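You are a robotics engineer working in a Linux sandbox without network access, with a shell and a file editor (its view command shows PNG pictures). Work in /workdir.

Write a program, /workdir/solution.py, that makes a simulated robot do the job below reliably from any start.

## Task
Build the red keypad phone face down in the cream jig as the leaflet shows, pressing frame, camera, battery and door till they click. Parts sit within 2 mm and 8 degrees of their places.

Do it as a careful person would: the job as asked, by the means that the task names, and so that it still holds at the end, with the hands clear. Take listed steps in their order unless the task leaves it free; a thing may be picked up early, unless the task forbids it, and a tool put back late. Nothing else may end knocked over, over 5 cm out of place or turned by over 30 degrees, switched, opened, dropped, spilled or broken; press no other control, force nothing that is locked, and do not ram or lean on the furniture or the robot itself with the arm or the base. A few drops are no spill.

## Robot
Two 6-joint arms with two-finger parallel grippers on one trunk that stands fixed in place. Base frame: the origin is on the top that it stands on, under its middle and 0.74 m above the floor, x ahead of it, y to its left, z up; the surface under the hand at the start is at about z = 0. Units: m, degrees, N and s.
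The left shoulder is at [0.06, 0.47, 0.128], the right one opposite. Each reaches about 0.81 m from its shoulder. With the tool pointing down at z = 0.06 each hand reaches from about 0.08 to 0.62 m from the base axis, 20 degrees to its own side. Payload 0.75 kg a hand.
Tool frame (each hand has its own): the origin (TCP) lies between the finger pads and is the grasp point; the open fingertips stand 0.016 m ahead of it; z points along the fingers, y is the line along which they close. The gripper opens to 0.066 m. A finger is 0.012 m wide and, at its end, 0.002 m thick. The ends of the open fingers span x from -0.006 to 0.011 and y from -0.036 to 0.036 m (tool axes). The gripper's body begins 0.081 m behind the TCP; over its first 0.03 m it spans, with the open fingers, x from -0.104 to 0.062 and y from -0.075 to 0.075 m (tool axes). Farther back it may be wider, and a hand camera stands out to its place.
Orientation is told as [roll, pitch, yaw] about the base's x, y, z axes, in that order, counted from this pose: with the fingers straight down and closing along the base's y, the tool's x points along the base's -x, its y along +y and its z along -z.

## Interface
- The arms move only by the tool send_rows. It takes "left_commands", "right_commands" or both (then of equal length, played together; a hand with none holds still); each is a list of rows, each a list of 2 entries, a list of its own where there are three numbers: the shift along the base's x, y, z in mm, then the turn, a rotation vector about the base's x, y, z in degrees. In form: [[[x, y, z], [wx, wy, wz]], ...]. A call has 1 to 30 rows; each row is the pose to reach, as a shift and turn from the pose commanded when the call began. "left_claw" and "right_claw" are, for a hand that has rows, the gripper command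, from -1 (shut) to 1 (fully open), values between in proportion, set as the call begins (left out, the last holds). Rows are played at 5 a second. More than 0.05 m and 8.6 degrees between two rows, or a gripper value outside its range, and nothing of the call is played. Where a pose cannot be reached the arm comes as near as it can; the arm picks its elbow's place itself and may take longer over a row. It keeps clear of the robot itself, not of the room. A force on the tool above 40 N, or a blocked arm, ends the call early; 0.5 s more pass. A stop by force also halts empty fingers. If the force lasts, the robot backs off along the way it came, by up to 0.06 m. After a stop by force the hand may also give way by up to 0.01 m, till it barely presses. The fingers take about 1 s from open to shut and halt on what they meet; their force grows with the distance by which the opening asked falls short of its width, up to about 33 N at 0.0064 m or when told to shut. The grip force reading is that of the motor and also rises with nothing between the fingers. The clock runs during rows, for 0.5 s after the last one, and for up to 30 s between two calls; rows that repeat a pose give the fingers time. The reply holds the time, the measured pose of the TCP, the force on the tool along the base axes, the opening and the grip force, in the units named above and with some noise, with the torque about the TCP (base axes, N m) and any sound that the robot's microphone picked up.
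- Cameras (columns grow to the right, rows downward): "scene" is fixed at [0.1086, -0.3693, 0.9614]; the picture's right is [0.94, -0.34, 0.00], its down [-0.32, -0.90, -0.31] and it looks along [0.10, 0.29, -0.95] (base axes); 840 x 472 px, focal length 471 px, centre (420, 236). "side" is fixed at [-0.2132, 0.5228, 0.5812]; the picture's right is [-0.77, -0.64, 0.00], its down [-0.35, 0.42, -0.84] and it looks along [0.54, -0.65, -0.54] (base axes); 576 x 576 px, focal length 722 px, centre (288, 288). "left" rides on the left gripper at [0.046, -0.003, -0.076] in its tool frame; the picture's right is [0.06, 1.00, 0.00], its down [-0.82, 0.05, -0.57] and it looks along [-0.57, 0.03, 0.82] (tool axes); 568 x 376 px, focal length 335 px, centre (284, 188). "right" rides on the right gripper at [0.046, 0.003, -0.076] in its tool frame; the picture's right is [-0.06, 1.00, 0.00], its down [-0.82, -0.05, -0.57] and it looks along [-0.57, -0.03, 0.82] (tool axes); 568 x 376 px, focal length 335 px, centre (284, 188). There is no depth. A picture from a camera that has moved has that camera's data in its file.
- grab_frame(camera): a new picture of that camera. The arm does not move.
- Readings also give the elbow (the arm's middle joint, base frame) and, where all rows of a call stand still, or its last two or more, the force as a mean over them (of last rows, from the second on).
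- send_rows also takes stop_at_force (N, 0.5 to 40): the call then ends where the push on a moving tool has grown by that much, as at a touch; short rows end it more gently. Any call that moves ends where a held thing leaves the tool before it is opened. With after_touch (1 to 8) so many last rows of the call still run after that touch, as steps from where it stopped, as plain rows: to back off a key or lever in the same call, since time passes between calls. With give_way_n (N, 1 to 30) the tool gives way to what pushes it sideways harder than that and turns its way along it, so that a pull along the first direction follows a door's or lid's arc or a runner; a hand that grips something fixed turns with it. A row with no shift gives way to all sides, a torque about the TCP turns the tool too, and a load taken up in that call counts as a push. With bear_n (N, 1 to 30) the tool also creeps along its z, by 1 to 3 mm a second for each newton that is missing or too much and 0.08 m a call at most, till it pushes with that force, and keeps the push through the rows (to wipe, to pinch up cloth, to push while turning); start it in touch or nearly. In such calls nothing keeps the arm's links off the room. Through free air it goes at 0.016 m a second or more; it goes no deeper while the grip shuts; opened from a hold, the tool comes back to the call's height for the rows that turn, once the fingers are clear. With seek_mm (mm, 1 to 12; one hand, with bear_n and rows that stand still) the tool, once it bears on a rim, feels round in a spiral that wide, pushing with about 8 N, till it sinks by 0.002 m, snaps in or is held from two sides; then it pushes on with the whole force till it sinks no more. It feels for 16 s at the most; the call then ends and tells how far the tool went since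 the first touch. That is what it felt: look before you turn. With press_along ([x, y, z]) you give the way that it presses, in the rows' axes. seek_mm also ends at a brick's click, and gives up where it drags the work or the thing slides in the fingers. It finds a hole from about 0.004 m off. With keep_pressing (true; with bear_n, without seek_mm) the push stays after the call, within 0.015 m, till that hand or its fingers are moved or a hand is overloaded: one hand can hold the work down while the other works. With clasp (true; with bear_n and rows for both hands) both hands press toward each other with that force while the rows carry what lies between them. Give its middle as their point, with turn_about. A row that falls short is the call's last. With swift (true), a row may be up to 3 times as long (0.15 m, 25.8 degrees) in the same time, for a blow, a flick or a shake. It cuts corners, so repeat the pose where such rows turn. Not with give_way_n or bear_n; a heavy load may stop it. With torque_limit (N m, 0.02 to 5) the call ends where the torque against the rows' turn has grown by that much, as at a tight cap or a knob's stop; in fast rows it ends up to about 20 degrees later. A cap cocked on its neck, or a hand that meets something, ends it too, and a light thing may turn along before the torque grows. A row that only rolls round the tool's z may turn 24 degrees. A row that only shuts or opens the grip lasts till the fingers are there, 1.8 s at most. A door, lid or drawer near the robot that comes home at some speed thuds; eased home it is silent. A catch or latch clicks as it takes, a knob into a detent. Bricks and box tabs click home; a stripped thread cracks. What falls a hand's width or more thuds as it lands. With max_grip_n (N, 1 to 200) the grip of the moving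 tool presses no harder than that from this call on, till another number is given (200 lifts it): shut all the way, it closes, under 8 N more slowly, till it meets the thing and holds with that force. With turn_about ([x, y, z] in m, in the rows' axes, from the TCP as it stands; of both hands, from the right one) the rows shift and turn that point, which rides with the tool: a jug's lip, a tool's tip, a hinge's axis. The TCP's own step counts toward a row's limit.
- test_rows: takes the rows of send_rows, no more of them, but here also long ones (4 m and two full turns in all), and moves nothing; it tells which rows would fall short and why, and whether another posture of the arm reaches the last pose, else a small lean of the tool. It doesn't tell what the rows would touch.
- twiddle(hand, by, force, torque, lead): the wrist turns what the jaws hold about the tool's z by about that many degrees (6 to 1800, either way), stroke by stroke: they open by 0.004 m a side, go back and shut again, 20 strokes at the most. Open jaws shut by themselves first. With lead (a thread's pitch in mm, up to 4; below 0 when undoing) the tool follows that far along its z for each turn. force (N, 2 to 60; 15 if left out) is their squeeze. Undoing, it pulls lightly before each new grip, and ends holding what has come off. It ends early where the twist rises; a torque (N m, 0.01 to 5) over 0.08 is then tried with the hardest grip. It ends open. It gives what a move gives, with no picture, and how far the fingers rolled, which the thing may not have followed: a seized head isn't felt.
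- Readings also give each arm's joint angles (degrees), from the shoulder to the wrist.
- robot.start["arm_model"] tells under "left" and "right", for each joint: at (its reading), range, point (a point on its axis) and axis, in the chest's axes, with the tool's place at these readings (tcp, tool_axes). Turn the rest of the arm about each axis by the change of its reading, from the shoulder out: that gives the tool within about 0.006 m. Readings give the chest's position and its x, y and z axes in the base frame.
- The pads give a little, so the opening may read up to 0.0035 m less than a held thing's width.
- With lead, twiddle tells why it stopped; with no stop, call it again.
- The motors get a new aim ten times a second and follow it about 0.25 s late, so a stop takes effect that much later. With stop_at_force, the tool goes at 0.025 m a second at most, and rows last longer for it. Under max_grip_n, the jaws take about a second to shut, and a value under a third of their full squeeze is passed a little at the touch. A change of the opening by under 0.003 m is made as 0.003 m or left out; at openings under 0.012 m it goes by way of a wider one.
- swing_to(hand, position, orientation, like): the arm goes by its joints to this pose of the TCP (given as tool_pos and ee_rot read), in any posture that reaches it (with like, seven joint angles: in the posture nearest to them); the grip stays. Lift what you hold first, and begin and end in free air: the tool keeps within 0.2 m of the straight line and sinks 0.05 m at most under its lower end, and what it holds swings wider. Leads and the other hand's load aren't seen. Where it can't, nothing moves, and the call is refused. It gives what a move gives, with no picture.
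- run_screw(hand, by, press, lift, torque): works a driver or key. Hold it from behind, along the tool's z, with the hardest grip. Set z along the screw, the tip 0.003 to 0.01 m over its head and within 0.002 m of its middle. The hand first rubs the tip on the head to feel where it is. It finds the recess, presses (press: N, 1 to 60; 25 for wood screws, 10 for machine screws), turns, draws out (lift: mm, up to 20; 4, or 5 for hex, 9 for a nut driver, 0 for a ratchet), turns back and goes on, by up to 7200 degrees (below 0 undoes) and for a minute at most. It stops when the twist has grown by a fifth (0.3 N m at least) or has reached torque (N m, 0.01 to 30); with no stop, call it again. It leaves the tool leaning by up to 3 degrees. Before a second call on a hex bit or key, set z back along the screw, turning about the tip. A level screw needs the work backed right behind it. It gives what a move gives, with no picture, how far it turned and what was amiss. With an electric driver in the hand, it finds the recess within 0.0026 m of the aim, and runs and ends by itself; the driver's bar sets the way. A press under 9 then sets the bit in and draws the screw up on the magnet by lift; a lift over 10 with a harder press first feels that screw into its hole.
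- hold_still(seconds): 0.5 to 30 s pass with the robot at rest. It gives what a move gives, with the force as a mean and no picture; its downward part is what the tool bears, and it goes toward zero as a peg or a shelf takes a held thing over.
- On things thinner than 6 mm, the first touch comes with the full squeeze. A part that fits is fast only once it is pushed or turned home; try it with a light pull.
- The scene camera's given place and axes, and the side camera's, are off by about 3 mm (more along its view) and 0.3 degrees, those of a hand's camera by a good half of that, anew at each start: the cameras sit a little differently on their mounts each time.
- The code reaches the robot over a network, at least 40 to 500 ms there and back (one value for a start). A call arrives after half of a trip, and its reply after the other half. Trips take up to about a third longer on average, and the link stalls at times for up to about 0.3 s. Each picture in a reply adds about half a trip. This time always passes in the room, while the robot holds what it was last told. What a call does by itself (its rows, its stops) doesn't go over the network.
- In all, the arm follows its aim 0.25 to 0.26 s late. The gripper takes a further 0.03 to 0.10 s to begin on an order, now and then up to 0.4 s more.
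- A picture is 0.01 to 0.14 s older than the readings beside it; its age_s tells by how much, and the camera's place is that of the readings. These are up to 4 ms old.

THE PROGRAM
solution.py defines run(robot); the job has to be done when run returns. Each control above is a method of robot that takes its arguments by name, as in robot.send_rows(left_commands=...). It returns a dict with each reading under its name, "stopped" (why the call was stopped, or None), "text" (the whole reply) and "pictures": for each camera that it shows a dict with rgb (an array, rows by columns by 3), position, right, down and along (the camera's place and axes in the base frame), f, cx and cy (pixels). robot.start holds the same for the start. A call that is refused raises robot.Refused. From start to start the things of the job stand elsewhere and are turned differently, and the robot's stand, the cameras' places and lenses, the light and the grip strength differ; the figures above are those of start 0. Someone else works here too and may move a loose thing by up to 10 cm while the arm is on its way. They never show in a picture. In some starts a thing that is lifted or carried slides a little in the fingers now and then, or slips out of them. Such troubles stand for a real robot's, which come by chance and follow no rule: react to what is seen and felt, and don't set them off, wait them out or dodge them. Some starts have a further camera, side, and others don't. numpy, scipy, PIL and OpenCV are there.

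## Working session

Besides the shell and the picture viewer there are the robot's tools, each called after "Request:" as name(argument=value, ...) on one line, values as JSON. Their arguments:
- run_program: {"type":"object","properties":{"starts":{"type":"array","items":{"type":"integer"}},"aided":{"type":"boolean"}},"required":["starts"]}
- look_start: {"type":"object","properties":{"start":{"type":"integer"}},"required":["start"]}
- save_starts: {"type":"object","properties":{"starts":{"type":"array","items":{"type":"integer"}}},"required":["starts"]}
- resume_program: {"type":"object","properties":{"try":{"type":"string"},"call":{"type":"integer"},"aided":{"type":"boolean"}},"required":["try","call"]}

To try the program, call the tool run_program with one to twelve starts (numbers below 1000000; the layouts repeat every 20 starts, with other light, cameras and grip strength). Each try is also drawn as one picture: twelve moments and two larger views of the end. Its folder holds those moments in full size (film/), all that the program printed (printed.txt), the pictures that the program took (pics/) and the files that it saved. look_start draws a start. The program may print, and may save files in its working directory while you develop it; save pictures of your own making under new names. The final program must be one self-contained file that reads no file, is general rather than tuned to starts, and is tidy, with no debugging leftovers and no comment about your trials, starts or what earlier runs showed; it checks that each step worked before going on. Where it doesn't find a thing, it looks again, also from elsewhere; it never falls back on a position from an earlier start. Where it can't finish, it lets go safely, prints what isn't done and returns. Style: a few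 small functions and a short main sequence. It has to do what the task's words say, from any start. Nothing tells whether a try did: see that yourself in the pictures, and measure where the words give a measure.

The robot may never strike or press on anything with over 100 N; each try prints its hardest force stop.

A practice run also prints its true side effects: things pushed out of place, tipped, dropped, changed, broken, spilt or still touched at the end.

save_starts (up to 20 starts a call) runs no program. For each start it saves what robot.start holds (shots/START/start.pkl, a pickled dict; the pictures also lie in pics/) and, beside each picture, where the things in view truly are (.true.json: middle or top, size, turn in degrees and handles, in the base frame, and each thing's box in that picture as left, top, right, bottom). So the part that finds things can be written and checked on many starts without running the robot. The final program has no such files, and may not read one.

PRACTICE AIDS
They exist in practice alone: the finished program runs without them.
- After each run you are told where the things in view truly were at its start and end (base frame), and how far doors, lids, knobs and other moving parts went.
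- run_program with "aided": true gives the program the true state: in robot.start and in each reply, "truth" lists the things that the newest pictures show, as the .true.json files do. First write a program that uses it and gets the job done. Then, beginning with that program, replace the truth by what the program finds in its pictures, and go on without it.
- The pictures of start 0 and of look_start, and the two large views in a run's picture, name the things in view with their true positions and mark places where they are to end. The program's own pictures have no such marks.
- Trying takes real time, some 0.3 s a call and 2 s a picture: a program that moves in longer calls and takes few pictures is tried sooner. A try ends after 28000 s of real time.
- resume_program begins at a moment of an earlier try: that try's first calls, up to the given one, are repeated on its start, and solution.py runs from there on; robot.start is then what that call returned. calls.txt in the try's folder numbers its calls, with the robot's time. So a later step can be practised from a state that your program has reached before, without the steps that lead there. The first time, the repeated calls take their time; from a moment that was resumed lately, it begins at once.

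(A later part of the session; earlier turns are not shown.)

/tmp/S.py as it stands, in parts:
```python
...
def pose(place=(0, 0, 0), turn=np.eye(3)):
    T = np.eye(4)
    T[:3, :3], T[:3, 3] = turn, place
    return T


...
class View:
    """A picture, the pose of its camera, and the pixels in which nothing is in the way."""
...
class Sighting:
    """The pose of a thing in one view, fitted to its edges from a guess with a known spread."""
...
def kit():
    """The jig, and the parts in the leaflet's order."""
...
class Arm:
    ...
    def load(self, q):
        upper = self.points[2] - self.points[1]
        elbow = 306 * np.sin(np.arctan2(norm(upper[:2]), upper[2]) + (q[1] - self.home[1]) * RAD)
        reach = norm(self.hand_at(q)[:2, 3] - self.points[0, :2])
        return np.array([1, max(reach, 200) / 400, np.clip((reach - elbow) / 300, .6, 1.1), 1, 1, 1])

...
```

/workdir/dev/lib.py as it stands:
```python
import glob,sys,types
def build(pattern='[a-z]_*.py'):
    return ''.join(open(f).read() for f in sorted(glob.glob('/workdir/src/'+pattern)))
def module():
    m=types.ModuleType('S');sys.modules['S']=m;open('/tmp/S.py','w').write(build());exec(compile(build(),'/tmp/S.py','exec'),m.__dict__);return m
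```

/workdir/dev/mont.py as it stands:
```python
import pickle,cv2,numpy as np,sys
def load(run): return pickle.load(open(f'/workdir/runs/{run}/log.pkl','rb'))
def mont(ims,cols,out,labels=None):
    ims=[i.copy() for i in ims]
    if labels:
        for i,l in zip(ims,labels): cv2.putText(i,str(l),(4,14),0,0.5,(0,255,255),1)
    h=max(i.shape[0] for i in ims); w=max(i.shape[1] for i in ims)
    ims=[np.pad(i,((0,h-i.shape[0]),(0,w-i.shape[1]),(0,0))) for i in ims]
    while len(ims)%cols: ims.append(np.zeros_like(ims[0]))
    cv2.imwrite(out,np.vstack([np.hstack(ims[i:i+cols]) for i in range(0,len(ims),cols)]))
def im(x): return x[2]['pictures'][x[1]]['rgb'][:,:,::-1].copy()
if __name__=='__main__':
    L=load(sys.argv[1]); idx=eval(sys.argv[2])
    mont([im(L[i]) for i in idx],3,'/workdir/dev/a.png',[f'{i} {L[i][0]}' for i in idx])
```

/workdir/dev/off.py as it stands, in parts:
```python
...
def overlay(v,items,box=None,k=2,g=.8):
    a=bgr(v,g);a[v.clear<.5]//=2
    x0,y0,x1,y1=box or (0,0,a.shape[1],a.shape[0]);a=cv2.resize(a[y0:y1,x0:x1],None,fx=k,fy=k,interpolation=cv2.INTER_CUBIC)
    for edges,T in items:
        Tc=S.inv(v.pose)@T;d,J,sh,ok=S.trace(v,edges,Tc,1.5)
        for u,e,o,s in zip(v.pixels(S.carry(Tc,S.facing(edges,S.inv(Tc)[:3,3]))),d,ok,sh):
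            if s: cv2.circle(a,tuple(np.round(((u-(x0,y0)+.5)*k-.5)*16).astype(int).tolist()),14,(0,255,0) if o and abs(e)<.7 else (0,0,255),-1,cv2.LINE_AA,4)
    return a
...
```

```bash
cd /workdir; cat src/e_task.py
```

```text
# ---------------------------------------------------------------- finding things

MIDDLE = flat(290, -40, 0, -90)
SPOTS = [flat(x, y) for x in (140, 270, 400) for y in range(-380, 300, 150)]
JIG_VIEWS = [(180, 0, 0, 0), (150, 60, 0, 0), (150, -60, 0, 0), (220, 0, -22, 0), (170, 0, 0, 25),
             (170, 0, 0, -25), (150, 0, 22, 0), (140, 125, 5, 0), (140, -125, 5, 0), (135, 0, 0, 0)]


def level(T, z=None):
    return flat(T[0, 3], T[1, 3], T[2, 3] if z is None else z, heading(T))


def calibrate(arm, jig):
    """Learns the arm's and its camera's errors, and the jig's pose, from views of the jig and the fingers.
    Tells whether the jig was seen well enough."""
    angles, jigs, tips = [], [], []
    spread = np.r_[[4] * 6, [2] * 3, [.25] * 3, .5, .5, 8, 8, .3, .02, .02, 2]
    arm.jig = jig.pose

    def predict(x):
        return [inv(arm.camera_at(q, x[:14])) @ jig.pose @ nudge(x[14:]) for q in angles] + \
               [inv(arm.mount @ nudge(x[6:12]))] * len(tips)

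    for rank, stance in enumerate(JIG_VIEWS):
        goal = arm.vantage(arm.jig[:3, 3], *stance)
        if arm.joints(goal) is None or arm.intrusion(goal) or rank > 3 and not jigs:
            continue
        arm.travel(goal, OPEN)
        view = arm.look()
        tries = []
        for tilt in itertools.product((0, -4, 4), repeat=2):
            _, guess = search(view, jig.edges, arm.jig @ nudge((0, 0, 0, *tilt, 0)), 50, 24)
            tries.append(Sighting(view, jig.edges, guess, (9, 9, 9, 5, 5, 5), (9, 7, 5, 4, 3, 2, 1.5, 1.5)))
            if tries[-1].score > .85:
                break
        best = max(tries, key=lambda s: s.score)
        if best.score > .7 and best.shown > .4:
            angles.append(arm.q)
            jigs.append(best)
        tip = Sighting(view.bare, finger_edges(arm.opening), arm.hand, (3, 3, 3, .4, .4, .4), (12, 8, 5, 3, 2, 1.5))
        tips += [tip] if tip.score > .7 else []
        if jigs:
            x = adjust(jigs + tips, predict, spread)
            arm.error, arm.jig = x[:14], jig.pose @ nudge(x[14:])
    return len(jigs) >= 4


class Bench:
    """The two arms, the jig and the parts."""

    def __init__(self, robot):
        self.robot, self.arms, self.busy = robot, [Arm(robot, "left"), Arm(robot, "right")], None
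        self.jig, self.parts = kit()
        self.held = self.taken = None    # the pose of a part in the hand, and the hand's when it took it
        self.missed = False              # whether the last grip failed

    def use(self, arm):
        """Lets one arm work at a time."""
        if self.busy not in (None, arm):
            self.busy.park()
        self.busy = arm
        return arm

    def overview(self):
        self.use(None)
        return View(self.robot.grab_frame(camera="scene")["pictures"]["scene"])

    def survey(self):
        """Gives the jig and the parts a first place from the scene camera."""
        for arm in self.arms:
            arm.park()
        view = self.overview()
        small = [part for part in self.parts if part.post is not None]
        score, rest = search(view, np.vstack([moved(p.edges, p.post) for p in small]), raised(MIDDLE, REST), 340)
        for part in small if score > .2 else []:
            part.pose = rest @ part.post
            view = view.without(part.corners(part.pose))
        for thing in [self.jig] + sorted(self.parts, key=lambda p: -p.size[0]):
            if thing.post is None:
                score, T = spot(view, thing, MIDDLE, 340)
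                if score > .3:
                    thing.pose, view = T, view.without(thing.corners(T))

    def find_jig(self):
        for lead in self.leads(self.jig):
            self.jig.pose = level(lead, JIG_TOP)
            if all(calibrate(self.use(arm), self.jig) for arm in self.arms[::-1]):
                return
        raise Trouble("the jig is not to be found")

    def nearest(self, T):
        return sorted(self.arms, key=lambda arm: norm(arm.points[0, :2] - T[:2, 3]))

    def view_of(self, T, distance, stances, arms=None):
        """A hand's view of a place, from the first stance that is in reach and clear of the room."""
        options = []
        for arm, (rank, stance) in itertools.product(arms or self.nearest(T)[:1], enumerate(stances)):
            goal = cruising(arm.vantage(T[:3, 3], distance, *stance))
            if arm.joints(goal) is not None:
                options.append((arm.intrusion(goal) + rank, arm, goal))
        if not options:
            return None
        _, arm, goal = min(options, key=lambda option: option[0])
        self.use(arm).travel(goal, OPEN)
        return arm.look()

    def leads(self, part):
        """Poses at which a part may lie: where it was last seen, then the best of ever more views."""
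        if part.pose is not None:
            yield part.pose
        known = [p.pose for p in self.parts[::-1] if p.pose is not None and not p.fitted and p.size[0] < 30]
        around = part.pose if part.pose is not None else known[0] if known else MIDDLE
        for place in [around, None] + sorted(SPOTS, key=lambda T: norm(gap(T, around)[:2])):
            if place is None:
                view, place, radius = self.overview(), MIDDLE, 340
            else:
                view, radius = self.view_of(place, 240, [(0, 25), (0, 10), (0, -5), (40, 10), (-40, 10)]), 170
            for least in (.25, .3) if view else ():
                score, T = spot(view, part, flat(*place[:2, 3], 0, heading(around)), radius)
                if score > least:
                    yield T
                view = view.without(part.corners(T))

    def ground(self, part, points):
        """The height of what is known to lie at these points, but for the part itself."""
        jig, others = (self.busy or self.arms[0]).jig, [p for p in self.parts if p is not part and not p.fitted]
        boxes = [(jig, self.jig.size, JIG_TOP), (jig, self.parts[0].size, (jig @ part.built)[2, 3] + part.rim)]
        boxes += [(p.pose, p.size, p.pose[2, 3] + p.size[2]) for p in others if p.pose is not None]
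        boxes += [(p.first, .7 * p.size, p.first[2, 3]) for p in self.parts if p.first is not None]
        return np.max([top * np.all(abs(carry(inv(T), points)[:, :2]) < size[:2] / 2 + 1, 1)
                       for T, size, top in boxes], 0)

    def grip_point(self, part, T):
        """Where along a part at T, and how high on it, the fingertips have the most room."""
        if part.propped(T):
            return 0, part.tips
        options = []
        for x in np.array([0, -.15, .15, -.3, .3]) * part.size[0] * (part.size[0] > 30):
            points = carry(T, [(x + dx, side * (part.size[1] / 2 + 3), 0) for dx in (-5, 5) for side in (-1, 1)])
            tips = max(part.tips, np.max(self.ground(part, points) - points[:, 2]))
            options.append((tips + abs(x) / 15, x, min(tips, max(part.tips, part.size[2] - 1.8))))
        return min(options)[1:]

    def grasp(self, part, T, favoured=None):
        """The best arm for a part at T and its hand's pose on the part, or twice None.

        A hand that leans outward keeps the elbow bent, where the arm is steadier."""
        seat, (x, tips), options = self.jig.pose @ part.built, self.grip_point(part, T), [(np.inf, None, None)]
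        for arm, turn, lean in itertools.product(self.arms, (0, 180), range(-21, 22, 3)):
            hold = flat(x, 0, tips + TOE * abs(lean) * RAD, turn) @ nudge((0, 0, 0, 0, lean, 0))
            qs = [arm.joints(raised(end @ hold, 25)) for end in (T, seat)]
            if all(q is not None and q[2] > 30 for q in qs):
                strain = 200 / qs[0][2] + 500 / qs[1][2] + sum(abs(q[5]) / 40 + max(0, q[2] - 130) / 10 for q in qs)
                strain += .25 * abs(lean) + 2 * max(0, abs(lean) - 15) + arm.intrusion(T @ hold)
                options.append((strain - 20 * (arm is favoured), arm, hold))
        return min(options, key=lambda option: option[0])[1:]

    def examine(self, part, lead):
        """Looks at a lead from the side and from above.  Tells whether the two views agree on the part."""
        arm, hold = self.grasp(part, lead)
        if not arm:
            return False
        yaw = wrap(heading(lead @ hold) - arm.bearing(lead[:3, 3]))
        stances = [(yaw + k * np.sign(yaw), 0) for k in (-70, 70, -45, 45)] + [(0, -15), (0, 20, 30), (0, 20, -30)]
        first = self.view_of(lead, 135, stances[part.looks % 7:] + stances[:part.looks % 7], [arm])
        part.looks += 1
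        one = first and recognise(first, part, lead)
        if not one:
            return False
        part.pose = level(one.pose)
        other, hold = self.grasp(part, part.pose, arm)
        if other is not arm:
            return False
        above = raised(part.pose @ hold, max(18, CRUISE - 4 - part.pose[2, 3] - hold[2, 3]))
        arm.travel(above, min(OPEN, part.size[1] + 16))
        second = arm.look()
        two = recognise(second, part, one.pose)
        if not two:
            return False
        T, score = triangulate(part, [first, second], [one, two])
        sure = score >= (.6 if part.long else .5)
        askew = norm(T[2, :2]) > 4 * RAD and norm(T[2, :2] * part.size[:2]) > 1.2
        part.pose = level(two.pose) if not sure else T if askew else level(T)
        return sure

    def locate(self, part):
        """Finds a part, and ends with the open hand over it."""
        for lead in self.leads(part):
            for _ in range(3):
                part.pose = lead
                if self.examine(part, lead):
                    return
                if part.pose is lead:
                    break
                lead = part.pose
        raise Trouble("the %s is not to be found" % part.name)

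    def pick(self, part):
        """Grips a part and lifts it.  Beside one that lies on something, the fingertips first feel for that."""
        self.locate(part)
        if self.missed and not part.propped(part.pose):
            self.shove(part)
            self.locate(part)
        arm, self.missed = self.busy, True
        for T in (part.pose, level(part.pose)):
            other, hold = self.grasp(part, T, arm)
            if other is arm:
                break
        else:
            raise Setback("it lies out of this hand's reach")
        goal = T @ hold
        if not part.propped(T):
            arm.fingers(part.size[1] + 7)
            arm.settle(goal @ flat(z=part.size[2] + 1 - hold[2, 3]), part.size[0], .8, 1)
        if part.propped(T) or self.grip_point(part, T)[1] > .5:
            arm.settle(goal, part.size[0], .8, .45, tries=24 if part.propped(T) else 8)
        else:
            arm.bear(arm.joints(goal), (0, 0, -2))
            arm.bear(arm.q, (0, 0, -.7), rows=3)
        if local_gap(arm.hand, part.pose)[2] > part.size[2] + .5:
            raise Setback("something is in the fingers' way")
        for grip in (part.grip, part.grip + 4):
            if arm.opening > part.size[1] + .5:
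                arm.fingers(0, max_grip_n=grip)
        self.held, self.taken = inv(arm.hand) @ part.pose, arm.hand
        if not self.holds(part):
            raise Setback("the fingers missed it")
        self.held, self.missed = pose(self.held[:3, 3] * (1, 0, 1), squared(self.held)), False
        part.first = part.pose if part.first is None else part.first
        arm.lift(12)
        if not self.holds(part):
            raise Setback("it slipped")

    def touch(self, part, T, margin):
        """Sets the shut fingertips lightly on the middle of a part at T.  Gives the hand's pose for that."""
        arm = self.busy
        arm.fingers(0)
        goal = pose(carry(T, (0, 0, part.top)), arm.hand[:3, :3])
        goal = raised(goal, min(TOE, part.size[0] / 4) * abs(goal[2, 0]))
        arm.travel(raised(goal, 9 + margin))
        arm.settle(raised(goal, 3.5 + margin), 0, .8, 1.2)
        arm.bear(arm.joints(goal), (0, 0, -3))
        return goal

    def shove(self, part):
        """Draws a part that the fingers cannot get at toward free ground."""
        arm, room = self.busy, np.vstack([part.corners(part.pose @ flat(y=y)) for y in (-6, 0, 6)])
        shifts = [flat(*carry(flat(yaw=yaw), (20, 0, 0))) for yaw in range(0, 360, 30)]
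        shift = min(shifts, key=lambda T: self.ground(part, np.vstack([carry(T, room), carry(T @ T, room)])).sum()
                    + norm(gap(T @ part.pose, arm.jig)[:2]) / 4)
        self.touch(part, part.pose, 2)
        arm.drag(shift[:2, 3], REST)
        arm.bear(arm.q, (0, 0, 0))
        arm.lift()
        part.pose = level(shift @ part.pose)

    def holds(self, part):
        return self.held is not None and -3 < self.busy.opening - part.size[1] < .5

    def seat(self, view, part):
        """A part's seat, from what a view shows of the jig and of the large parts that are in it."""
        arm, fitted = self.busy, [p for p in self.parts if p.fitted]
        jig, spread, seen = arm.jig, (.7, .7, .4, .2, .2, .25), {}
        for rank, thing in enumerate([self.jig] + fitted):
            if thing.long:
                free = view.without(*(p.corners(jig @ p.built) for p in fitted[rank:]))
                sighting = Sighting(free, thing.edges, jig @ thing.built, spread, (6, 4, 3, 2, 1.5, 1.5)[2 * bool(rank):])
                if not rank or sighting.shown > .1 and sighting.score > .6:
                    seen[thing], jig = sighting, jig if rank else sighting.pose
        offsets = {thing: thing.offset for thing in seen if thing.base}

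        def predict(x):
            for (thing, offset), (dx, dy, yaw) in zip(offsets.items(), x[6:].reshape(-1, 3)):
                thing.offset = offset @ flat(dx, dy, 0, yaw)
            return [inv(view.pose) @ arm.jig @ nudge(x) @ thing.built for thing in seen]

        slack = np.repeat([.25 if thing.base is self.jig else .15 for thing in offsets], 3)
        x = adjust(seen.values(), predict, np.r_[spread, slack])
        return view.pose @ predict(x)[0] @ part.base.built @ part.seat

    def over(self, part, seat):
        """The hand's pose that holds a part, as level as the arm can, just clear of its seat's rim."""
        for tilt in sorted(range(-20, 21), key=abs):
            T = seat @ nudge((0, 0, 0, 0, tilt, 0)) @ inv(self.held)
            T = raised(T, part.rim + max(part.size[0] / 2 * abs(tilt) * RAD, seat[2, 3] - lowest(T)))
            q = self.busy.joints(raised(T, 10))
            if q is not None and q[2] > 30:
                return T
        raise Trouble("the %s cannot be held over its seat" % part.name)

    def aim(self, part):
        """From one picture: the hand's pose for letting go of a part, as that now sits in the fingers."""
        arm = self.busy
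        view = arm.look()
        seen = in_hand(view, part, arm.hand @ self.held)
        if seen.score < .35:
            raise Setback("it is not to be seen between the fingers")
        self.held = inv(arm.hand) @ seen.pose
        return self.over(part, self.seat(view.without(part.corners(seen.pose)), part))

    def place(self, part):
        """Brings a part over its seat, by as many looks as it takes, and lets it in."""
        arm, length = self.busy, part.size[0] * bool(part.period)
        arm.travel(raised(self.over(part, arm.jig @ part.base.built @ part.seat), 10))
        goal = self.aim(part)
        arm.settle(raised(goal, 3), length, 1, 1.5)
        for _ in range(8):
            arm.settle(goal, length, .3, 1, sag=4, tries=12)
            goal = self.aim(part)
            if arm.clicks or arm.near(goal, length, .4, 1.3, sag=4):
                part.pose, self.held = level(arm.hand @ self.held), None
                arm.fingers(part.size[1] + 5)
                return arm.lift()
        raise Setback("the hand does not come to rest over the seat")

    def inspect(self, part):
        """Looks at a part's seat with the hand upright.  Gives the seat, and how far the part lies off it."""
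        arm = self.busy
        seat = arm.jig @ part.base.built @ part.seat
        stances = [flat(*carry(seat, (0, 0, 27)), heading(arm.hand)) @ nudge((0, 0, 0, 0, lean, 0))
                   for lean in sorted(range(-15, 16, 3), key=abs)]
        goal = next((T for T in stances if (q := arm.joints(T)) is not None and q[2] > 35), arm.hand)
        if norm(gap(goal, arm.hand)[:3]) > 8 or norm(gap(goal, arm.hand)[3:]) > 2:
            arm.travel(goal)
        arm.fingers(OPEN)
        view = arm.look()
        seat = self.seat(view.without(part.corners(seat)), part)
        due = raised(seat, 0 if arm.clicks else part.click)
        guesses = due, part.match(view, due, 8, 16)[1]
        seen = max((Sighting(view, part.edges, T, (2, 2, .5, 1.5, 1.5, 4), (6, 4, 3, 2, 1.5)) for T in guesses),
                   key=lambda sighting: merit(view, part, sighting))
        if merit(view, part, seen) < .35:
            return seat, np.inf
        miss = abs(local_gap(seen.pose, due))
        part.pose, part.offset = level(seen.pose), level(inv(seat) @ seen.pose, 0)
        return seat, max(miss[0], miss[1] + part.size[0] / 2 * RAD * miss[5] * bool(part.period), miss[2] - 1.2)

    def press(self, part, seat, astray):
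        """Presses on a part with the shut fingertips, till it clicks if it should, and tells how high it stands.
        One that lies astray is first drawn to its seat under a light touch."""
        arm, clicks = self.busy, self.busy.clicks
        goal = self.touch(part, seat @ part.offset, 2 * astray)
        if astray:
            arm.drag(gap(seat, seat @ part.offset)[:2], 1.2)
        q = arm.q if astray else arm.joints(goal)
        for force in range(8, 32, 4):
            if not part.click or arm.clicks > clicks or gap(arm.hand, goal)[2] > part.click + 1.2:
                break
            arm.bear(q, (0, 0, -force))
        height = gap(arm.hand, goal)[2]
        arm.bear(arm.q, (0, 0, 0))
        arm.lift()
        return height

    def home(self, part):
        """Works a part that lies on or close to its seat into it.  Tells whether it clicked, or else is right in."""
        arm = self.busy
        seat, miss = self.inspect(part)
        astray = miss > (1.5 if part.click else .9)
        for allowed in (1.4, 1.4, 1.6, 1.6, 2, 2):
            if miss > 4.5 and not arm.clicks:
                break
            height = self.press(part, seat, astray and not arm.clicks)
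            seat, miss = self.inspect(part)
            if arm.clicks if part.click else not astray and miss + max(height, 0) < allowed:
                return True
            astray = not astray
        return False

    def put_back(self):
        """Sets what the hand holds down where it was taken."""
        arm = self.busy
        arm.travel(raised(self.taken, 8))
        arm.settle(raised(self.taken, 1), 0, 1, 1, tries=8)
        self.held = None
        arm.fingers(arm.opening + 8)
        arm.lift()

    def recover(self, part):
        """Gets the hand clear after a setback, and notes where a part that left it should be."""
        arm = self.busy
        if self.held is not None and ("left the tool" in (arm.reply["stopped"] or "") or not self.holds(part)):
            part.pose, self.held = level(arm.hand @ self.held, min(REST, arm.hand[2, 3])), None
            arm.fingers(min(OPEN, max(arm.opening, part.size[1]) + 6))
        arm.lift(max(3, CRUISE + 10 - arm.hand[2, 3]))
        arm.anchor()

    def fit(self, part):
        """Picks a part, places it, presses it home and checks it; after a setback, goes on from how things stand.
        A part that was fitted before is only looked at, if it still lies right."""
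        placed, failed = part.fitted, False
        for arm in self.arms:
            arm.clicks = 0
        for attempt in range(12):
            try:
                if failed and self.busy:
                    self.recover(part)
                    placed = self.held is None and norm(gap(part.pose, self.busy.jig @ part.built)[:2]) < 5
                if part.fitted and self.inspect(part)[1] < 1.4:
                    return
                part.fitted = failed = False
                if self.held is not None and attempt % 3 == 2:
                    self.put_back()
                if not placed:
                    if self.held is None:
                        self.pick(part)
                    self.place(part)
                if self.home(part):
                    part.fitted = True
                    return
                placed, part.offset = False, np.eye(4)
            except (Setback, self.robot.Refused) as setback:
                print("Setback with the %s: %s" % (part.name, setback))
                failed = True
        raise Trouble("the %s does not go in" % part.name)

    def leave(self):
        """Lets go of what is held and takes the hand out of the way."""
        if self.held is not None:
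            self.put_back()
        self.use(None)


def squared(held):
    """The turn of a thing in the hand once the flat fingers have set its sides true."""
    side = np.array([0, np.sign(held[1, 1]), 0])
    along = held[:3, 0] * (1, 0, 1) / norm(held[::2, 0][:2])
    return np.c_[along, side, np.cross(along, side)]


def spot(view, thing, near, radius):
    """The best match of a thing in a wide view, on a rest or on the table."""
    return max((thing.match(view, level(near, z), radius) for z in (REST, TABLE)), key=lambda match: match[0])


def merit(view, part, seen):
    """How well a sighting bears out a part's edges and its colour."""
    spots, shown = view.pixels(carry(seen.seen, part.spots)), min(1, seen.shown / (.5 if part.size[0] > 100 else .8))
    return seen.score * shown * likeness(view, spots[None], part.colour).mean()


def recognise(view, part, near):
    """The best sighting of a part close to a pose, level or leaning, or None."""
    def attempt(T, reach, turn, tilt, doubt):
        guess = part.match(view, T, reach, turn)[1]
        seen = Sighting(view, part.edges, guess, (3, 3, 2 + tilt / 2, tilt, tilt, 4), (6, 4, 3, 2, 1.5, 1.5))
        return max(best, (merit(view, part, seen) - doubt, seen), key=lambda pair: pair[0])

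    best = -1, None
    best = attempt(near, 15, 30, 1, 0)
    for z in (near[2, 3], REST, TABLE, 8, 24):
        if best[0] < .85:
            best = attempt(level(near, z), 45, 360, 1, .05)
    for step, reach, turn in ((24, 25, 360), (12, 10, 24)):
        around = level(near) if turn == 360 else best[1].pose
        for tilt in itertools.product((-step, 0, step), repeat=2):
            if best[0] < .8:
                best = attempt(around @ nudge((0, 0, 0, *tilt, 0)), reach, turn, 6, .05)
    return best[1] if best[0] >= .5 else None


def triangulate(part, views, sightings):
    """A part's pose as the second of two views has it, and the worse view's merit for that.
    The first view may be a little displaced, as the arm is not quite where it reads."""
    T = sightings[1].pose

    def predict(x):
        return inv(views[0].pose) @ flat(*x[6:]) @ T @ nudge(x), inv(views[1].pose) @ T @ nudge(x)

    for _ in range(2):
        x = adjust(sightings, predict, (20, 20, 20, 5, 5, 10, .6, .6, .6))
        poses = [view.pose @ seen for view, seen in zip(views, predict(x))]
        sightings = [Sighting(view, part.edges, guess, (.5, .5, .5, 1, 1, 1)) for view, guess in zip(views, poses)]
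        T = poses[1]
    agree = norm(x[6:]) < 3.5 and all(norm(gap(seen.pose, guess)[:3]) < 1.2 for seen, guess in zip(sightings, poses))
    return T, agree * min(merit(view, part, seen) for view, seen in zip(views, sightings))


def in_hand(view, part, guess):
    """A part's sighting between the fingers, where it may have slid along them or swung."""
    seen = Sighting(view, part.marks, guess, (1.5, .15, .3, .4, 1.5 if part.long else .2, .4), (6, 4, 3, 2, 1.5, 1.5))
    if seen.score < .8:
        spread, tilts = ((2, .2, 1.2, .5, 3, .6), range(-12, 13, 4)) if part.long else ((2, .2, .3, .4, .2, .4), [0])
        slid = max((Sighting(view, part.marks, guess @ nudge((x, 0, 0, 0, tilt, 0)), spread)
                    for x in range(-8, 9, 2) for tilt in tilts), key=lambda sighting: sighting.score)
        if slid.score > seen.score + .15:
            return slid
    return seen


def run(robot):
    bench, troubles = Bench(robot), (Trouble, Setback, robot.Refused)
    try:
        bench.survey()
        bench.find_jig()
        for part in bench.parts:
            for step in (*part.hides, part):
                bench.fit(step)
        print("The phone is built.")
    except troubles as trouble:
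        print("Stopped: %s.  Not fitted: %s." % (trouble, ", ".join(p.name for p in bench.parts if not p.fitted)))
    with contextlib.suppress(*troubles):
        bench.leave()
```

```bash
cd /workdir/dev; cat t6.py off.py; cat mk.py x2.py x10.py hooks.py judge.py; ls ../runs | tail -5; ls ../runs/044* | head -30
```

```text
from u1 import *
VS=[]
for run in ['044_start31','044_start39','044_start33','044_start22']:
    n0=int(re.search(r'ORBIT #(\d+)',open(f'/workdir/runs/{run}/printed.txt').read()).group(1))
    vs=jigviews(run,None,n0+1);print(run,[(v.n,round(v.j.score,2),round(v.j.shown,2)) for v in vs]);VS.append(vs)
pickle.dump([[(v.image,v.clear,v.pose,v.focal,v.centre) for v in vs] for vs in VS],open('door_views.pkl','wb'))
jig,parts=S.kit();door=parts[-1];T=door.built
ims=[]
for v in VS[0][:6]:
    ims.append(overlay(v,[(door.edges,T)],None,1))
mont(ims,3,'a.png')
import lib;S=lib.module()
import pickle,numpy as np,cv2,glob,types
from scipy.spatial.transform import Rotation
np.set_printoptions(precision=2,suppress=True,linewidth=200)
def p6(T): return np.r_[T[:3,3],Rotation.from_matrix(T[:3,:3]).as_euler('xyz',degrees=True)]
def calls(run):
    out=[];f=open(f'/workdir/runs/{run}/calls.pkl','rb')
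    while True:
        try: out.append(pickle.load(f))
        except Exception: return out
def views(run): return pickle.load(open(f'/workdir/runs/{run}/views.pkl','rb'))
def state(run,n=None):
    fs=sorted(glob.glob(f'/workdir/runs/{run}/state_*.pkl'),key=lambda f:int(f.split('_')[-1][:-4]))
    st=pickle.load(open(fs[-1] if n is None else f'/workdir/runs/{run}/state_{n}.pkl','rb'));A={}
    for d in st['arms']:
        a=S.Arm.__new__(S.Arm);a.__dict__.update(d);A[a.side]=a
    return A,st
def view(C,rec,arm=None):
    n,side,q,op,T=rec;v=S.View(C[n][2]['pictures'][side]);v.pose=T if arm is None else arm.camera_at(q,arm.error)
    if arm is None: return v
    v.bare=v.without();H=arm.hand_at(q)
    return v.without(*[S.carry(H,S.finger(b,op,s)) for b in(S.BLADE,S.KNUCKLE) for s in(1,-1)])
def bgr(v,g=.8): return np.ascontiguousarray((np.clip(v.image,0,1)**g*255).astype('u1')[:,:,::-1])
def overlay(v,items,box=None,k=2,g=.8):
    a=bgr(v,g);a[v.clear<.5]//=2
    x0,y0,x1,y1=box or (0,0,a.shape[1],a.shape[0]);a=cv2.resize(a[y0:y1,x0:x1],None,fx=k,fy=k,interpolation=cv2.INTER_CUBIC)
    for edges,T in items:
        Tc=S.inv(v.pose)@T;d,J,sh,ok=S.trace(v,edges,Tc,1.5)
        for u,e,o,s in zip(v.pixels(S.carry(Tc,S.facing(edges,S.inv(Tc)[:3,3]))),d,ok,sh):
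            if s: cv2.circle(a,tuple(np.round(((u-(x0,y0)+.5)*k-.5)*16).astype(int).tolist()),14,(0,255,0) if o and abs(e)<.7 else (0,0,255),-1,cv2.LINE_AA,4)
    return a
from mont import mont
def rect(v,T,z,box,k=10,g=.6):
    x0,x1,y0,y1=box
    X,Y=np.meshgrid(np.arange(x0,x1,1/k),np.arange(y1,y0,-1/k));P=np.stack([X,Y,0*X+z],-1)
    a=S.lookup(v.image,v.pixels(S.carry(S.inv(v.pose)@T,P)));a=np.ascontiguousarray((np.clip(a,0,1)**g*255).astype('u1')[:,:,::-1])
    for x in range(int(np.ceil(x0)),int(x1)+1):
        u=int((x-x0)*k);cv2.line(a,(u,0),(u,9 if x%5==0 else 4),(0,255,255),1)
        if x%10==0: cv2.putText(a,str(x),(u-8,22),0,.4,(0,255,255),1)
    for y in range(int(np.ceil(y0)),int(y1)+1):
        u=int((y1-y)*k);cv2.line(a,(0,u),(9 if y%5==0 else 4,u),(0,255,255),1)
        if y%10==0: cv2.putText(a,str(y),(11,u+4),0,.4,(0,255,255),1)
    return a
def jigviews(run,stn=None,lo=0):
    """views of a run with pose given in the jig's frame"""
    C=calls(run);A,st=state(run,stn);jig,_=S.kit();out=[]
    for rec in views(run):
        if rec[0]<lo: continue
        arm=A[rec[1]];v=view(C,rec,arm);j=S.Sighting(v,jig.edges,arm.jig,(1.5,1.5,1,.3,.3,.5),(6,4,3,2,1.5,1.5))
        v.pose=S.inv(j.pose)@v.pose;v.n=rec[0];v.j=j;v.off=S.local_gap(j.pose,arm.jig);out.append(v)
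    return out
def fitedges(vs,f,x0,free=None,T=np.eye(4),verbose=True):
    x=np.array(x0,float);free=list(range(len(x))) if free is None else free
    for reach in (5,3,2,1.5,1.5):
        rows=[];rhs=[];E=f(*x);tot=0
        for v in vs:
            Tc=S.inv(v.pose)@T;d,J,sh,ok=S.trace(v,E,Tc,reach);eye=S.inv(Tc)[:3,3];P=S.facing(E,eye);tot+=sh.sum()
            cols=[]
            for i in free:
                y=x.copy();y[i]+=1e-3;E2=f(*y)
                if len(E2)!=len(E): y[i]-=2e-3;E2=f(*y);cols.append(np.sum(J[:,:3]*(P-S.facing(E2,eye)),1)/1e-3)
                else: cols.append(np.sum(J[:,:3]*(S.facing(E2,eye)-P),1)/1e-3)
            rows.append(np.array(cols).T[ok]);rhs.append(d[ok])
        J=np.vstack(rows);d=np.concatenate(rhs);s=np.zeros(len(free))
        for _ in range(6):
            w=1/(1+((d-J@s)/max(.5,.3*reach))**2)**2;H=J.T*w@J+np.eye(len(free))*.5;s=np.linalg.solve(H,J.T*w@d)
        x[free]+=s
    r=d-J@s
    if verbose: print(x,'in %.2f med %.2f'%(np.sum(abs(r)<.7)/tot,np.median(abs(r))))
    return x
import sys,lib
s=lib.build()
if sys.argv[1:]!=['final']:
    s+=open('/workdir/dev/hooks.py').read()+(open(sys.argv[1]).read() if sys.argv[1:] else '')
open('/workdir/solution.py','w').write(s);compile(s,'s','exec');print(len(s.split('\n')),'lines')
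VERB = 1
_cal = calibrate
after(Bench, 'survey', lambda r, n0, s: print('survey', [p.name for p in s.parts if p.pose is None]))
VERB = 1
after(Bench, 'survey', lambda r, n0, s: print('survey', [p.name for p in s.parts if p.pose is None]))
_leave = Bench.leave
def leave(s):
    if all(p.fitted for p in s.parts):
        print('ORBIT #%d' % SPY.n)
        orbit(s, s.busy, [(0, 0, 15)], [(0, 0), (60, 0), (-60, 0), (120, 0), (-120, 0), (0, 20), (0, -20), (90, 20), (-90, 20)], 150)
    _leave(s)
Bench.leave = leave


# ======== dev hooks
import pickle, time, os, traceback
np.set_printoptions(precision=2, suppress=True, linewidth=200)
NM={'display':'display module','keymat':'rubber keymat','circuit board':'keypad circuit board','camera':'camera module','SIM card':'sim card','battery':'keypad battery'}
class Spy:
    def __init__(s, robot):
        s.r, s.start, s.Refused, s.n, s.truth, s.t = robot, robot.start, robot.Refused, BASE, {}, 0
        s.f = open('calls.pkl', 'wb'); pickle.dump(('start', {}, robot.start), s.f)
    def __getattr__(s, name):
        def call(**kw):
            try: r = getattr(s.r, name)(**kw)
            except s.Refused as e:
                s.n += 1; print('   REFUSED', name, e); pickle.dump((name, kw, None), s.f); raise
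            s.n += 1; s.last = r; s.t = r.get('t', s.t); pickle.dump((name, kw, r), s.f); s.f.flush()
            for t in r.get('truth') or []: s.truth[t['name']] = t
            extra = [l for l in r['text'].split('\n') if not l.startswith(('t:', 'left', 'right', 'chest', 'stops so far')) and l.strip()]
            if name != 'grab_frame' and (extra or r['stopped']): print('   ! #%d' % s.n, name, r['stopped'], extra)
            return r
        return call
SPY = None; VIEWS = []; VERB = 1
def p6(T): return np.r_[T[:3, 3], Rotation.from_matrix(T[:3, :3]).as_euler('xyz', degrees=True)]
def tr(name):
    t = SPY.truth.get(NM.get(name, name))
    return t and np.r_[np.array(t['centre'][:2]) * 1000, np.array(t['foot_top_z']) * 1000, t['yaw'], t['tilt']].round(1)
def after(owner, name, fn):
    old = owner[name] if isinstance(owner, dict) else getattr(owner, name)
    def new(*a, **k):
        n0 = SPY.n; r = old(*a, **k); fn(r, n0, *a, **k); return r
    if isinstance(owner, dict): owner[name] = new
    else: setattr(owner, name, new)
LAST = [0, 0]; SIGHTS = []
def _s(r, n0, s, view, edges, guess, *a, **k):
    LAST[:] = s, guess; SIGHTS.append(s)
    if VERB > 1: print('     sight n%d score %.2f shown %.2f' % (len(edges), s.score, s.shown), local_gap(s.pose, guess))
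after(Sighting, '__init__', _s)
after(Arm, 'settle', lambda r, n0, s, goal, *a, **k: VERB and print('   settle %s %d calls' % (r, SPY.n - n0), local_gap(s.hand, goal)))
INH = [None]
after(globals(), 'in_hand', lambda r, n0, *a: INH.__setitem__(0, r))
SEAT = [None]
after(Bench, 'seat', lambda r, n0, *a: SEAT.__setitem__(0, r))
after(Bench, 'aim', lambda r, n0, s, p: VERB and print('   aim #%d' % SPY.n, '%.2f' % INH[0].score, 'hold', p6(s.held), 'on seat', local_gap(s.busy.hand @ s.held, SEAT[0]), 'base', p6(p.base.built)[[0, 1, 5]], 'true', tr(p.name)))
after(Arm, 'look', lambda r, n0, s: VIEWS.append((SPY.n - BASE, s.side, s.q.copy(), s.opening, r.pose)))
after(globals(), 'calibrate', lambda r, n0, arm, jig: print('cal', arm.side, arm.error, p6(arm.jig), 't', SPY.t))
after(Bench, 'locate', lambda r, n0, s, p: print(' located #%d' % SPY.n, p.name, s.busy.side, p6(p.pose)[[0, 1, 2, 5]], 'true', tr(p.name)))
after(Bench, 'pick', lambda r, n0, s, p: print(' picked #%d' % SPY.n, 'width %.1f' % s.busy.opening, 'force', s.busy.reply[s.busy.side + '_grasp_force'], 'hold', p6(s.held)))
after(globals(), 'recognise', lambda r, n0, v, p, *a, **k: VERB and print('   rec #%d' % SPY.n, p.name, r and '%.2f' % r.score, r and p6(r.pose)))
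after(Bench, 'inspect', lambda r, n0, s, p: print(' inspect #%d' % SPY.n, 'miss %.2f' % r[1], ' '.join('%.2f' % x.score for x in SIGHTS[-2:]), p6(p.offset)[[0, 1, 5]], 'true', tr(p.name)))
after(Bench, 'press', lambda r, n0, s, p, *a: print(' press #%d' % SPY.n, 'height %.2f' % r, 'F', FORCE[-2]))
after(globals(), 'triangulate', lambda r, n0, *a: VERB and print('   tri %.2f' % r[1], p6(r[0])))
FORCE = []; FITS = []
after(Arm, 'bear', lambda r, n0, s, q, f, *a, **k: FORCE.append(-f[2]))
def _f(r, n0, s, p):
    if p in FITS: return print("RECHECK #%d" % SPY.n, p.name)
    FITS.append(p); print('FIT #%d t%.0f' % (SPY.n, SPY.t), p.name); save(s)
after(Bench, 'fit', _f)
def save(b):
    r = b.robot; b.robot = None
    for a in b.arms: a.robot = None
    import io
    st = dict(arms=[dict(a.__dict__) for a in b.arms], busy=b.busy and b.busy.side, things=[(t.pose, t.built if t.fitted or not t.base else None) for t in [b.jig] + b.parts])
    pickle.dump(st, open('state_%d.pkl' % (SPY.n), 'wb')); b.robot = r
    for a in b.arms: a.robot = r
def restore(robot, path):
    st = pickle.load(open(path, 'rb')); b = Bench.__new__(Bench); b.robot = robot; b.jig, b.parts = kit(); b.held = b.taken = None; b.missed = False; b.arms = []
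    for d in st['arms']:
        a = Arm.__new__(Arm); a.__dict__.update(d); a.robot = robot; a.clicks = 0; b.arms.append(a)
    b.busy = {a.side: a for a in b.arms}.get(st['busy'])
    for t, (T, B) in zip([b.jig] + b.parts, st['things']):
        t.pose = T
        if t.base and B is not None: t.fitted, t.offset = True, level(inv(t.base.built @ t.seat) @ B, 0)
    return b
BASE = 0; final_run = run; main = None
def run(robot):
    global SPY
    SPY = Spy(robot); t0 = time.time()
    try: (main or final_run)(SPY)
    except Exception: print(traceback.format_exc()[-1200:])
    pickle.dump(VIEWS, open('views.pkl', 'wb')); print('calls', SPY.n, 'sim', SPY.t, 'real %.0f' % (time.time() - t0), 'cpu %.0f' % time.process_time(), 'fitted', len(FITS), ' ' * 3000)

def orbit(b, arm, places, stances, dist=128):
    b.use(arm)
    for place in places:
        for st in stances:
            goal = arm.vantage(carry(arm.jig, place), dist, *st)
            goal = raised(goal, max(0, 36 - goal[2, 3]))
            if arm.joints(goal) is not None and not arm.intrusion(goal): arm.travel(goal, OPEN); arm.look()
_drag = Arm.drag
def drag(s, way, sink):
    H = s.hand; old = s.bear; log = []
    def b(*a, **k): old(*a, **k); log.append(gap(s.hand, H)[:3])
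    s.bear = b
    try: return _drag(s, way, sink)
    finally: del s.bear; print('   drag', way, len(log), log[-1])
Arm.drag = drag
# final truth of all parts relative to the housing
from off import *
import sys
DUE={'display module':(0,-22,-1),'rubber keymat':(0,22,-1),'microphone':(0,49,-1),'earpiece':(0,-49,-1),'keypad circuit board':(0,0,2),'middle frame':(0,0,4),'camera module':(0,-42,8),'vibration motor':(12,41,7),'loudspeaker':(-9,41,7.5),'sim card':(0,0,6),'keypad battery':(0,0,9),'battery door':(0,0,9)}
for run in sys.argv[1:]:
    C=calls(run);last={}
    for n,(name,kw,r) in enumerate(C):
        for t in (r or {}).get('truth') or []: last[t['name']]=n,np.array(t['centre'])*1000,t['yaw'],t['tilt']
    if 'front housing' not in last: continue
    h=last['front housing'];out=[]
    for k,d in DUE.items():
        n,c,yaw,tilt=last[k];e=c-h[1]-d;per={'microphone':90,'camera module':90,'earpiece':180}.get(k,360);dy=S.wrap(yaw-h[2],per)
        if abs(e).max()>1.1 or tilt>4 or abs(dy)>5: out.append('%s@%d %s yaw %.0f tilt %.0f'%(k.split()[-1],len(C)-n,e.round(0),dy,tilt))
    print(run,h[1],h[2],h[3],'; '.join(out))
043_start21
044_start22
044_start31
044_start33
044_start39
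../runs/044_start22:
calls.pkl
calls.txt
film
film.png
pics
printed.txt
solution.py
state_121.pkl
state_165.pkl
state_219.pkl
state_254.pkl
state_324.pkl
state_374.pkl
state_404.pkl
state_437.pkl
state_473.pkl
state_656.pkl
state_697.pkl
state_753.pkl
state_80.pkl
views.pkl

../runs/044_start31:
calls.pkl
calls.txt
film
film.png
pics
printed.txt
```

```bash
cd /workdir/dev; cat u1.py | head -20; cat > t7.py <<'E'
from off import *
VS=pickle.load(open('door_views.pkl','rb'))
def mk(d):
    v=S.View.__new__(S.View);v.image,v.clear,v.pose,v.focal,v.centre=d;return v
VS=[[mk(d) for d in vs] for vs in VS]
jig,parts=S.kit();door=parts[-1];T=door.built
if __name__=='__main__':
    for vs in VS: 
        print([ (S.Sighting(v,jig.edges,np.eye(4),(.1,.1,.1,.1,.1,.1)).score.round(2), v.pose[:3,3].round(0).tolist()) for v in vs])
    ims=[overlay(v,[(door.edges,T)],(60,0,508,300),2) for v in VS[0][:4]]
    mont(ims,2,'a.png')
E
python t7.py
```

```text
from off import *
import sys,re,time
def bench(run,n):
    st=pickle.load(open(f'/workdir/runs/{run}/state_{n}.pkl','rb'));b=S.Bench.__new__(S.Bench);b.jig,b.parts=S.kit();b.arms=[]
    for d in st['arms']:
        a=S.Arm.__new__(S.Arm);a.__dict__.update(d);b.arms.append(a)
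    for t,(T,B) in zip([b.jig]+b.parts,st['things']):
        t.pose=T
        if t.base and B is not None: t.fitted,t.offset=True,S.level(S.inv(t.base.built@t.seat)@B,0)
    return b
if __name__=='__main__':
  for run in sys.argv[1:]:
    C=calls(run);V={r[0]:r for r in views(run)};last=None;b=None
    for l in open(f'/workdir/runs/{run}/printed.txt'):
        v=[np.array(x.split(),float) for x in re.findall(r'\[([-\d. e+]+)\]',l)]
        if l.startswith('FIT'): b=bench(run,int(re.search(r'#(\d+)',l).group(1)));out=''
        if b is None: continue
        if l.startswith('   aim'):
            n=int(re.search(r'#(\d+)',l).group(1));p=next(p for p in b.parts if not p.fitted);rec=V[n];arm=b.busy=[a for a in b.arms if a.side==rec[1]][0]
            vw=view(C,rec,arm);H=arm.hand_at(rec[2]);held=S.pose(v[0][:3],Rotation.from_euler('xyz',v[0][3:],degrees=True).as_matrix())
[(np.float64(0.89), [78.0, -42.0, 136.0]), (np.float64(0.88), [74.0, 45.0, 135.0]), (np.float64(0.66), [0.0, -88.0, 136.0]), (np.float64(0.61), [-1.0, 89.0, 135.0]), (np.float64(0.81), [-77.0, -45.0, 136.0]), (np.float64(0.99), [34.0, -22.0, 156.0]), (np.float64(0.59), [109.0, -59.0, 100.0]), (np.float64(0.99), [24.0, 32.0, 158.0]), (np.float64(0.97), [-25.0, -31.0, 161.0])]
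[(np.float64(0.83), [74.0, -38.0, 134.0]), (np.float64(0.81), [69.0, 45.0, 132.0]), (np.float64(0.62), [5.0, -83.0, 132.0]), (np.float64(0.61), [-5.0, 85.0, 132.0]), (np.float64(0.8), [-70.0, -46.0, 133.0]), (np.float64(0.98), [34.0, -18.0, 151.0]), (np.float64(0.57), [106.0, -52.0, 99.0]), (np.float64(0.98), [19.0, 31.0, 154.0]), (np.float64(0.97), [-22.0, -30.0, 156.0])]
[(np.float64(0.84), [-76.0, -41.0, 138.0]), (np.float64(0.62), [-1.0, -87.0, 141.0]), (np.float64(0.86), [-74.0, 49.0, 138.0]), (np.float64(0.92), [75.0, -46.0, 139.0]), (np.float64(0.61), [1.0, 88.0, 140.0]), (np.float64(0.97), [-33.0, -23.0, 160.0]), (np.float64(0.61), [-113.0, -58.0, 102.0]), (np.float64(0.98), [22.0, -32.0, 161.0]), (np.float64(0.96), [-24.0, 31.0, 163.0])]
[(np.float64(0.85), [-76.0, -42.0, 140.0]), (np.float64(0.58), [1.0, -88.0, 141.0]), (np.float64(0.87), [-75.0, 48.0, 142.0]), (np.float64(0.85), [78.0, -45.0, 141.0]), (np.float64(0.6), [1.0, 88.0, 143.0]), (np.float64(0.99), [-31.0, -22.0, 161.0]), (np.float64(0.59), [-110.0, -58.0, 106.0]), (np.float64(0.99), [23.0, -30.0, 162.0]), (np.float64(0.98), [-22.0, 30.0, 166.0])]
```

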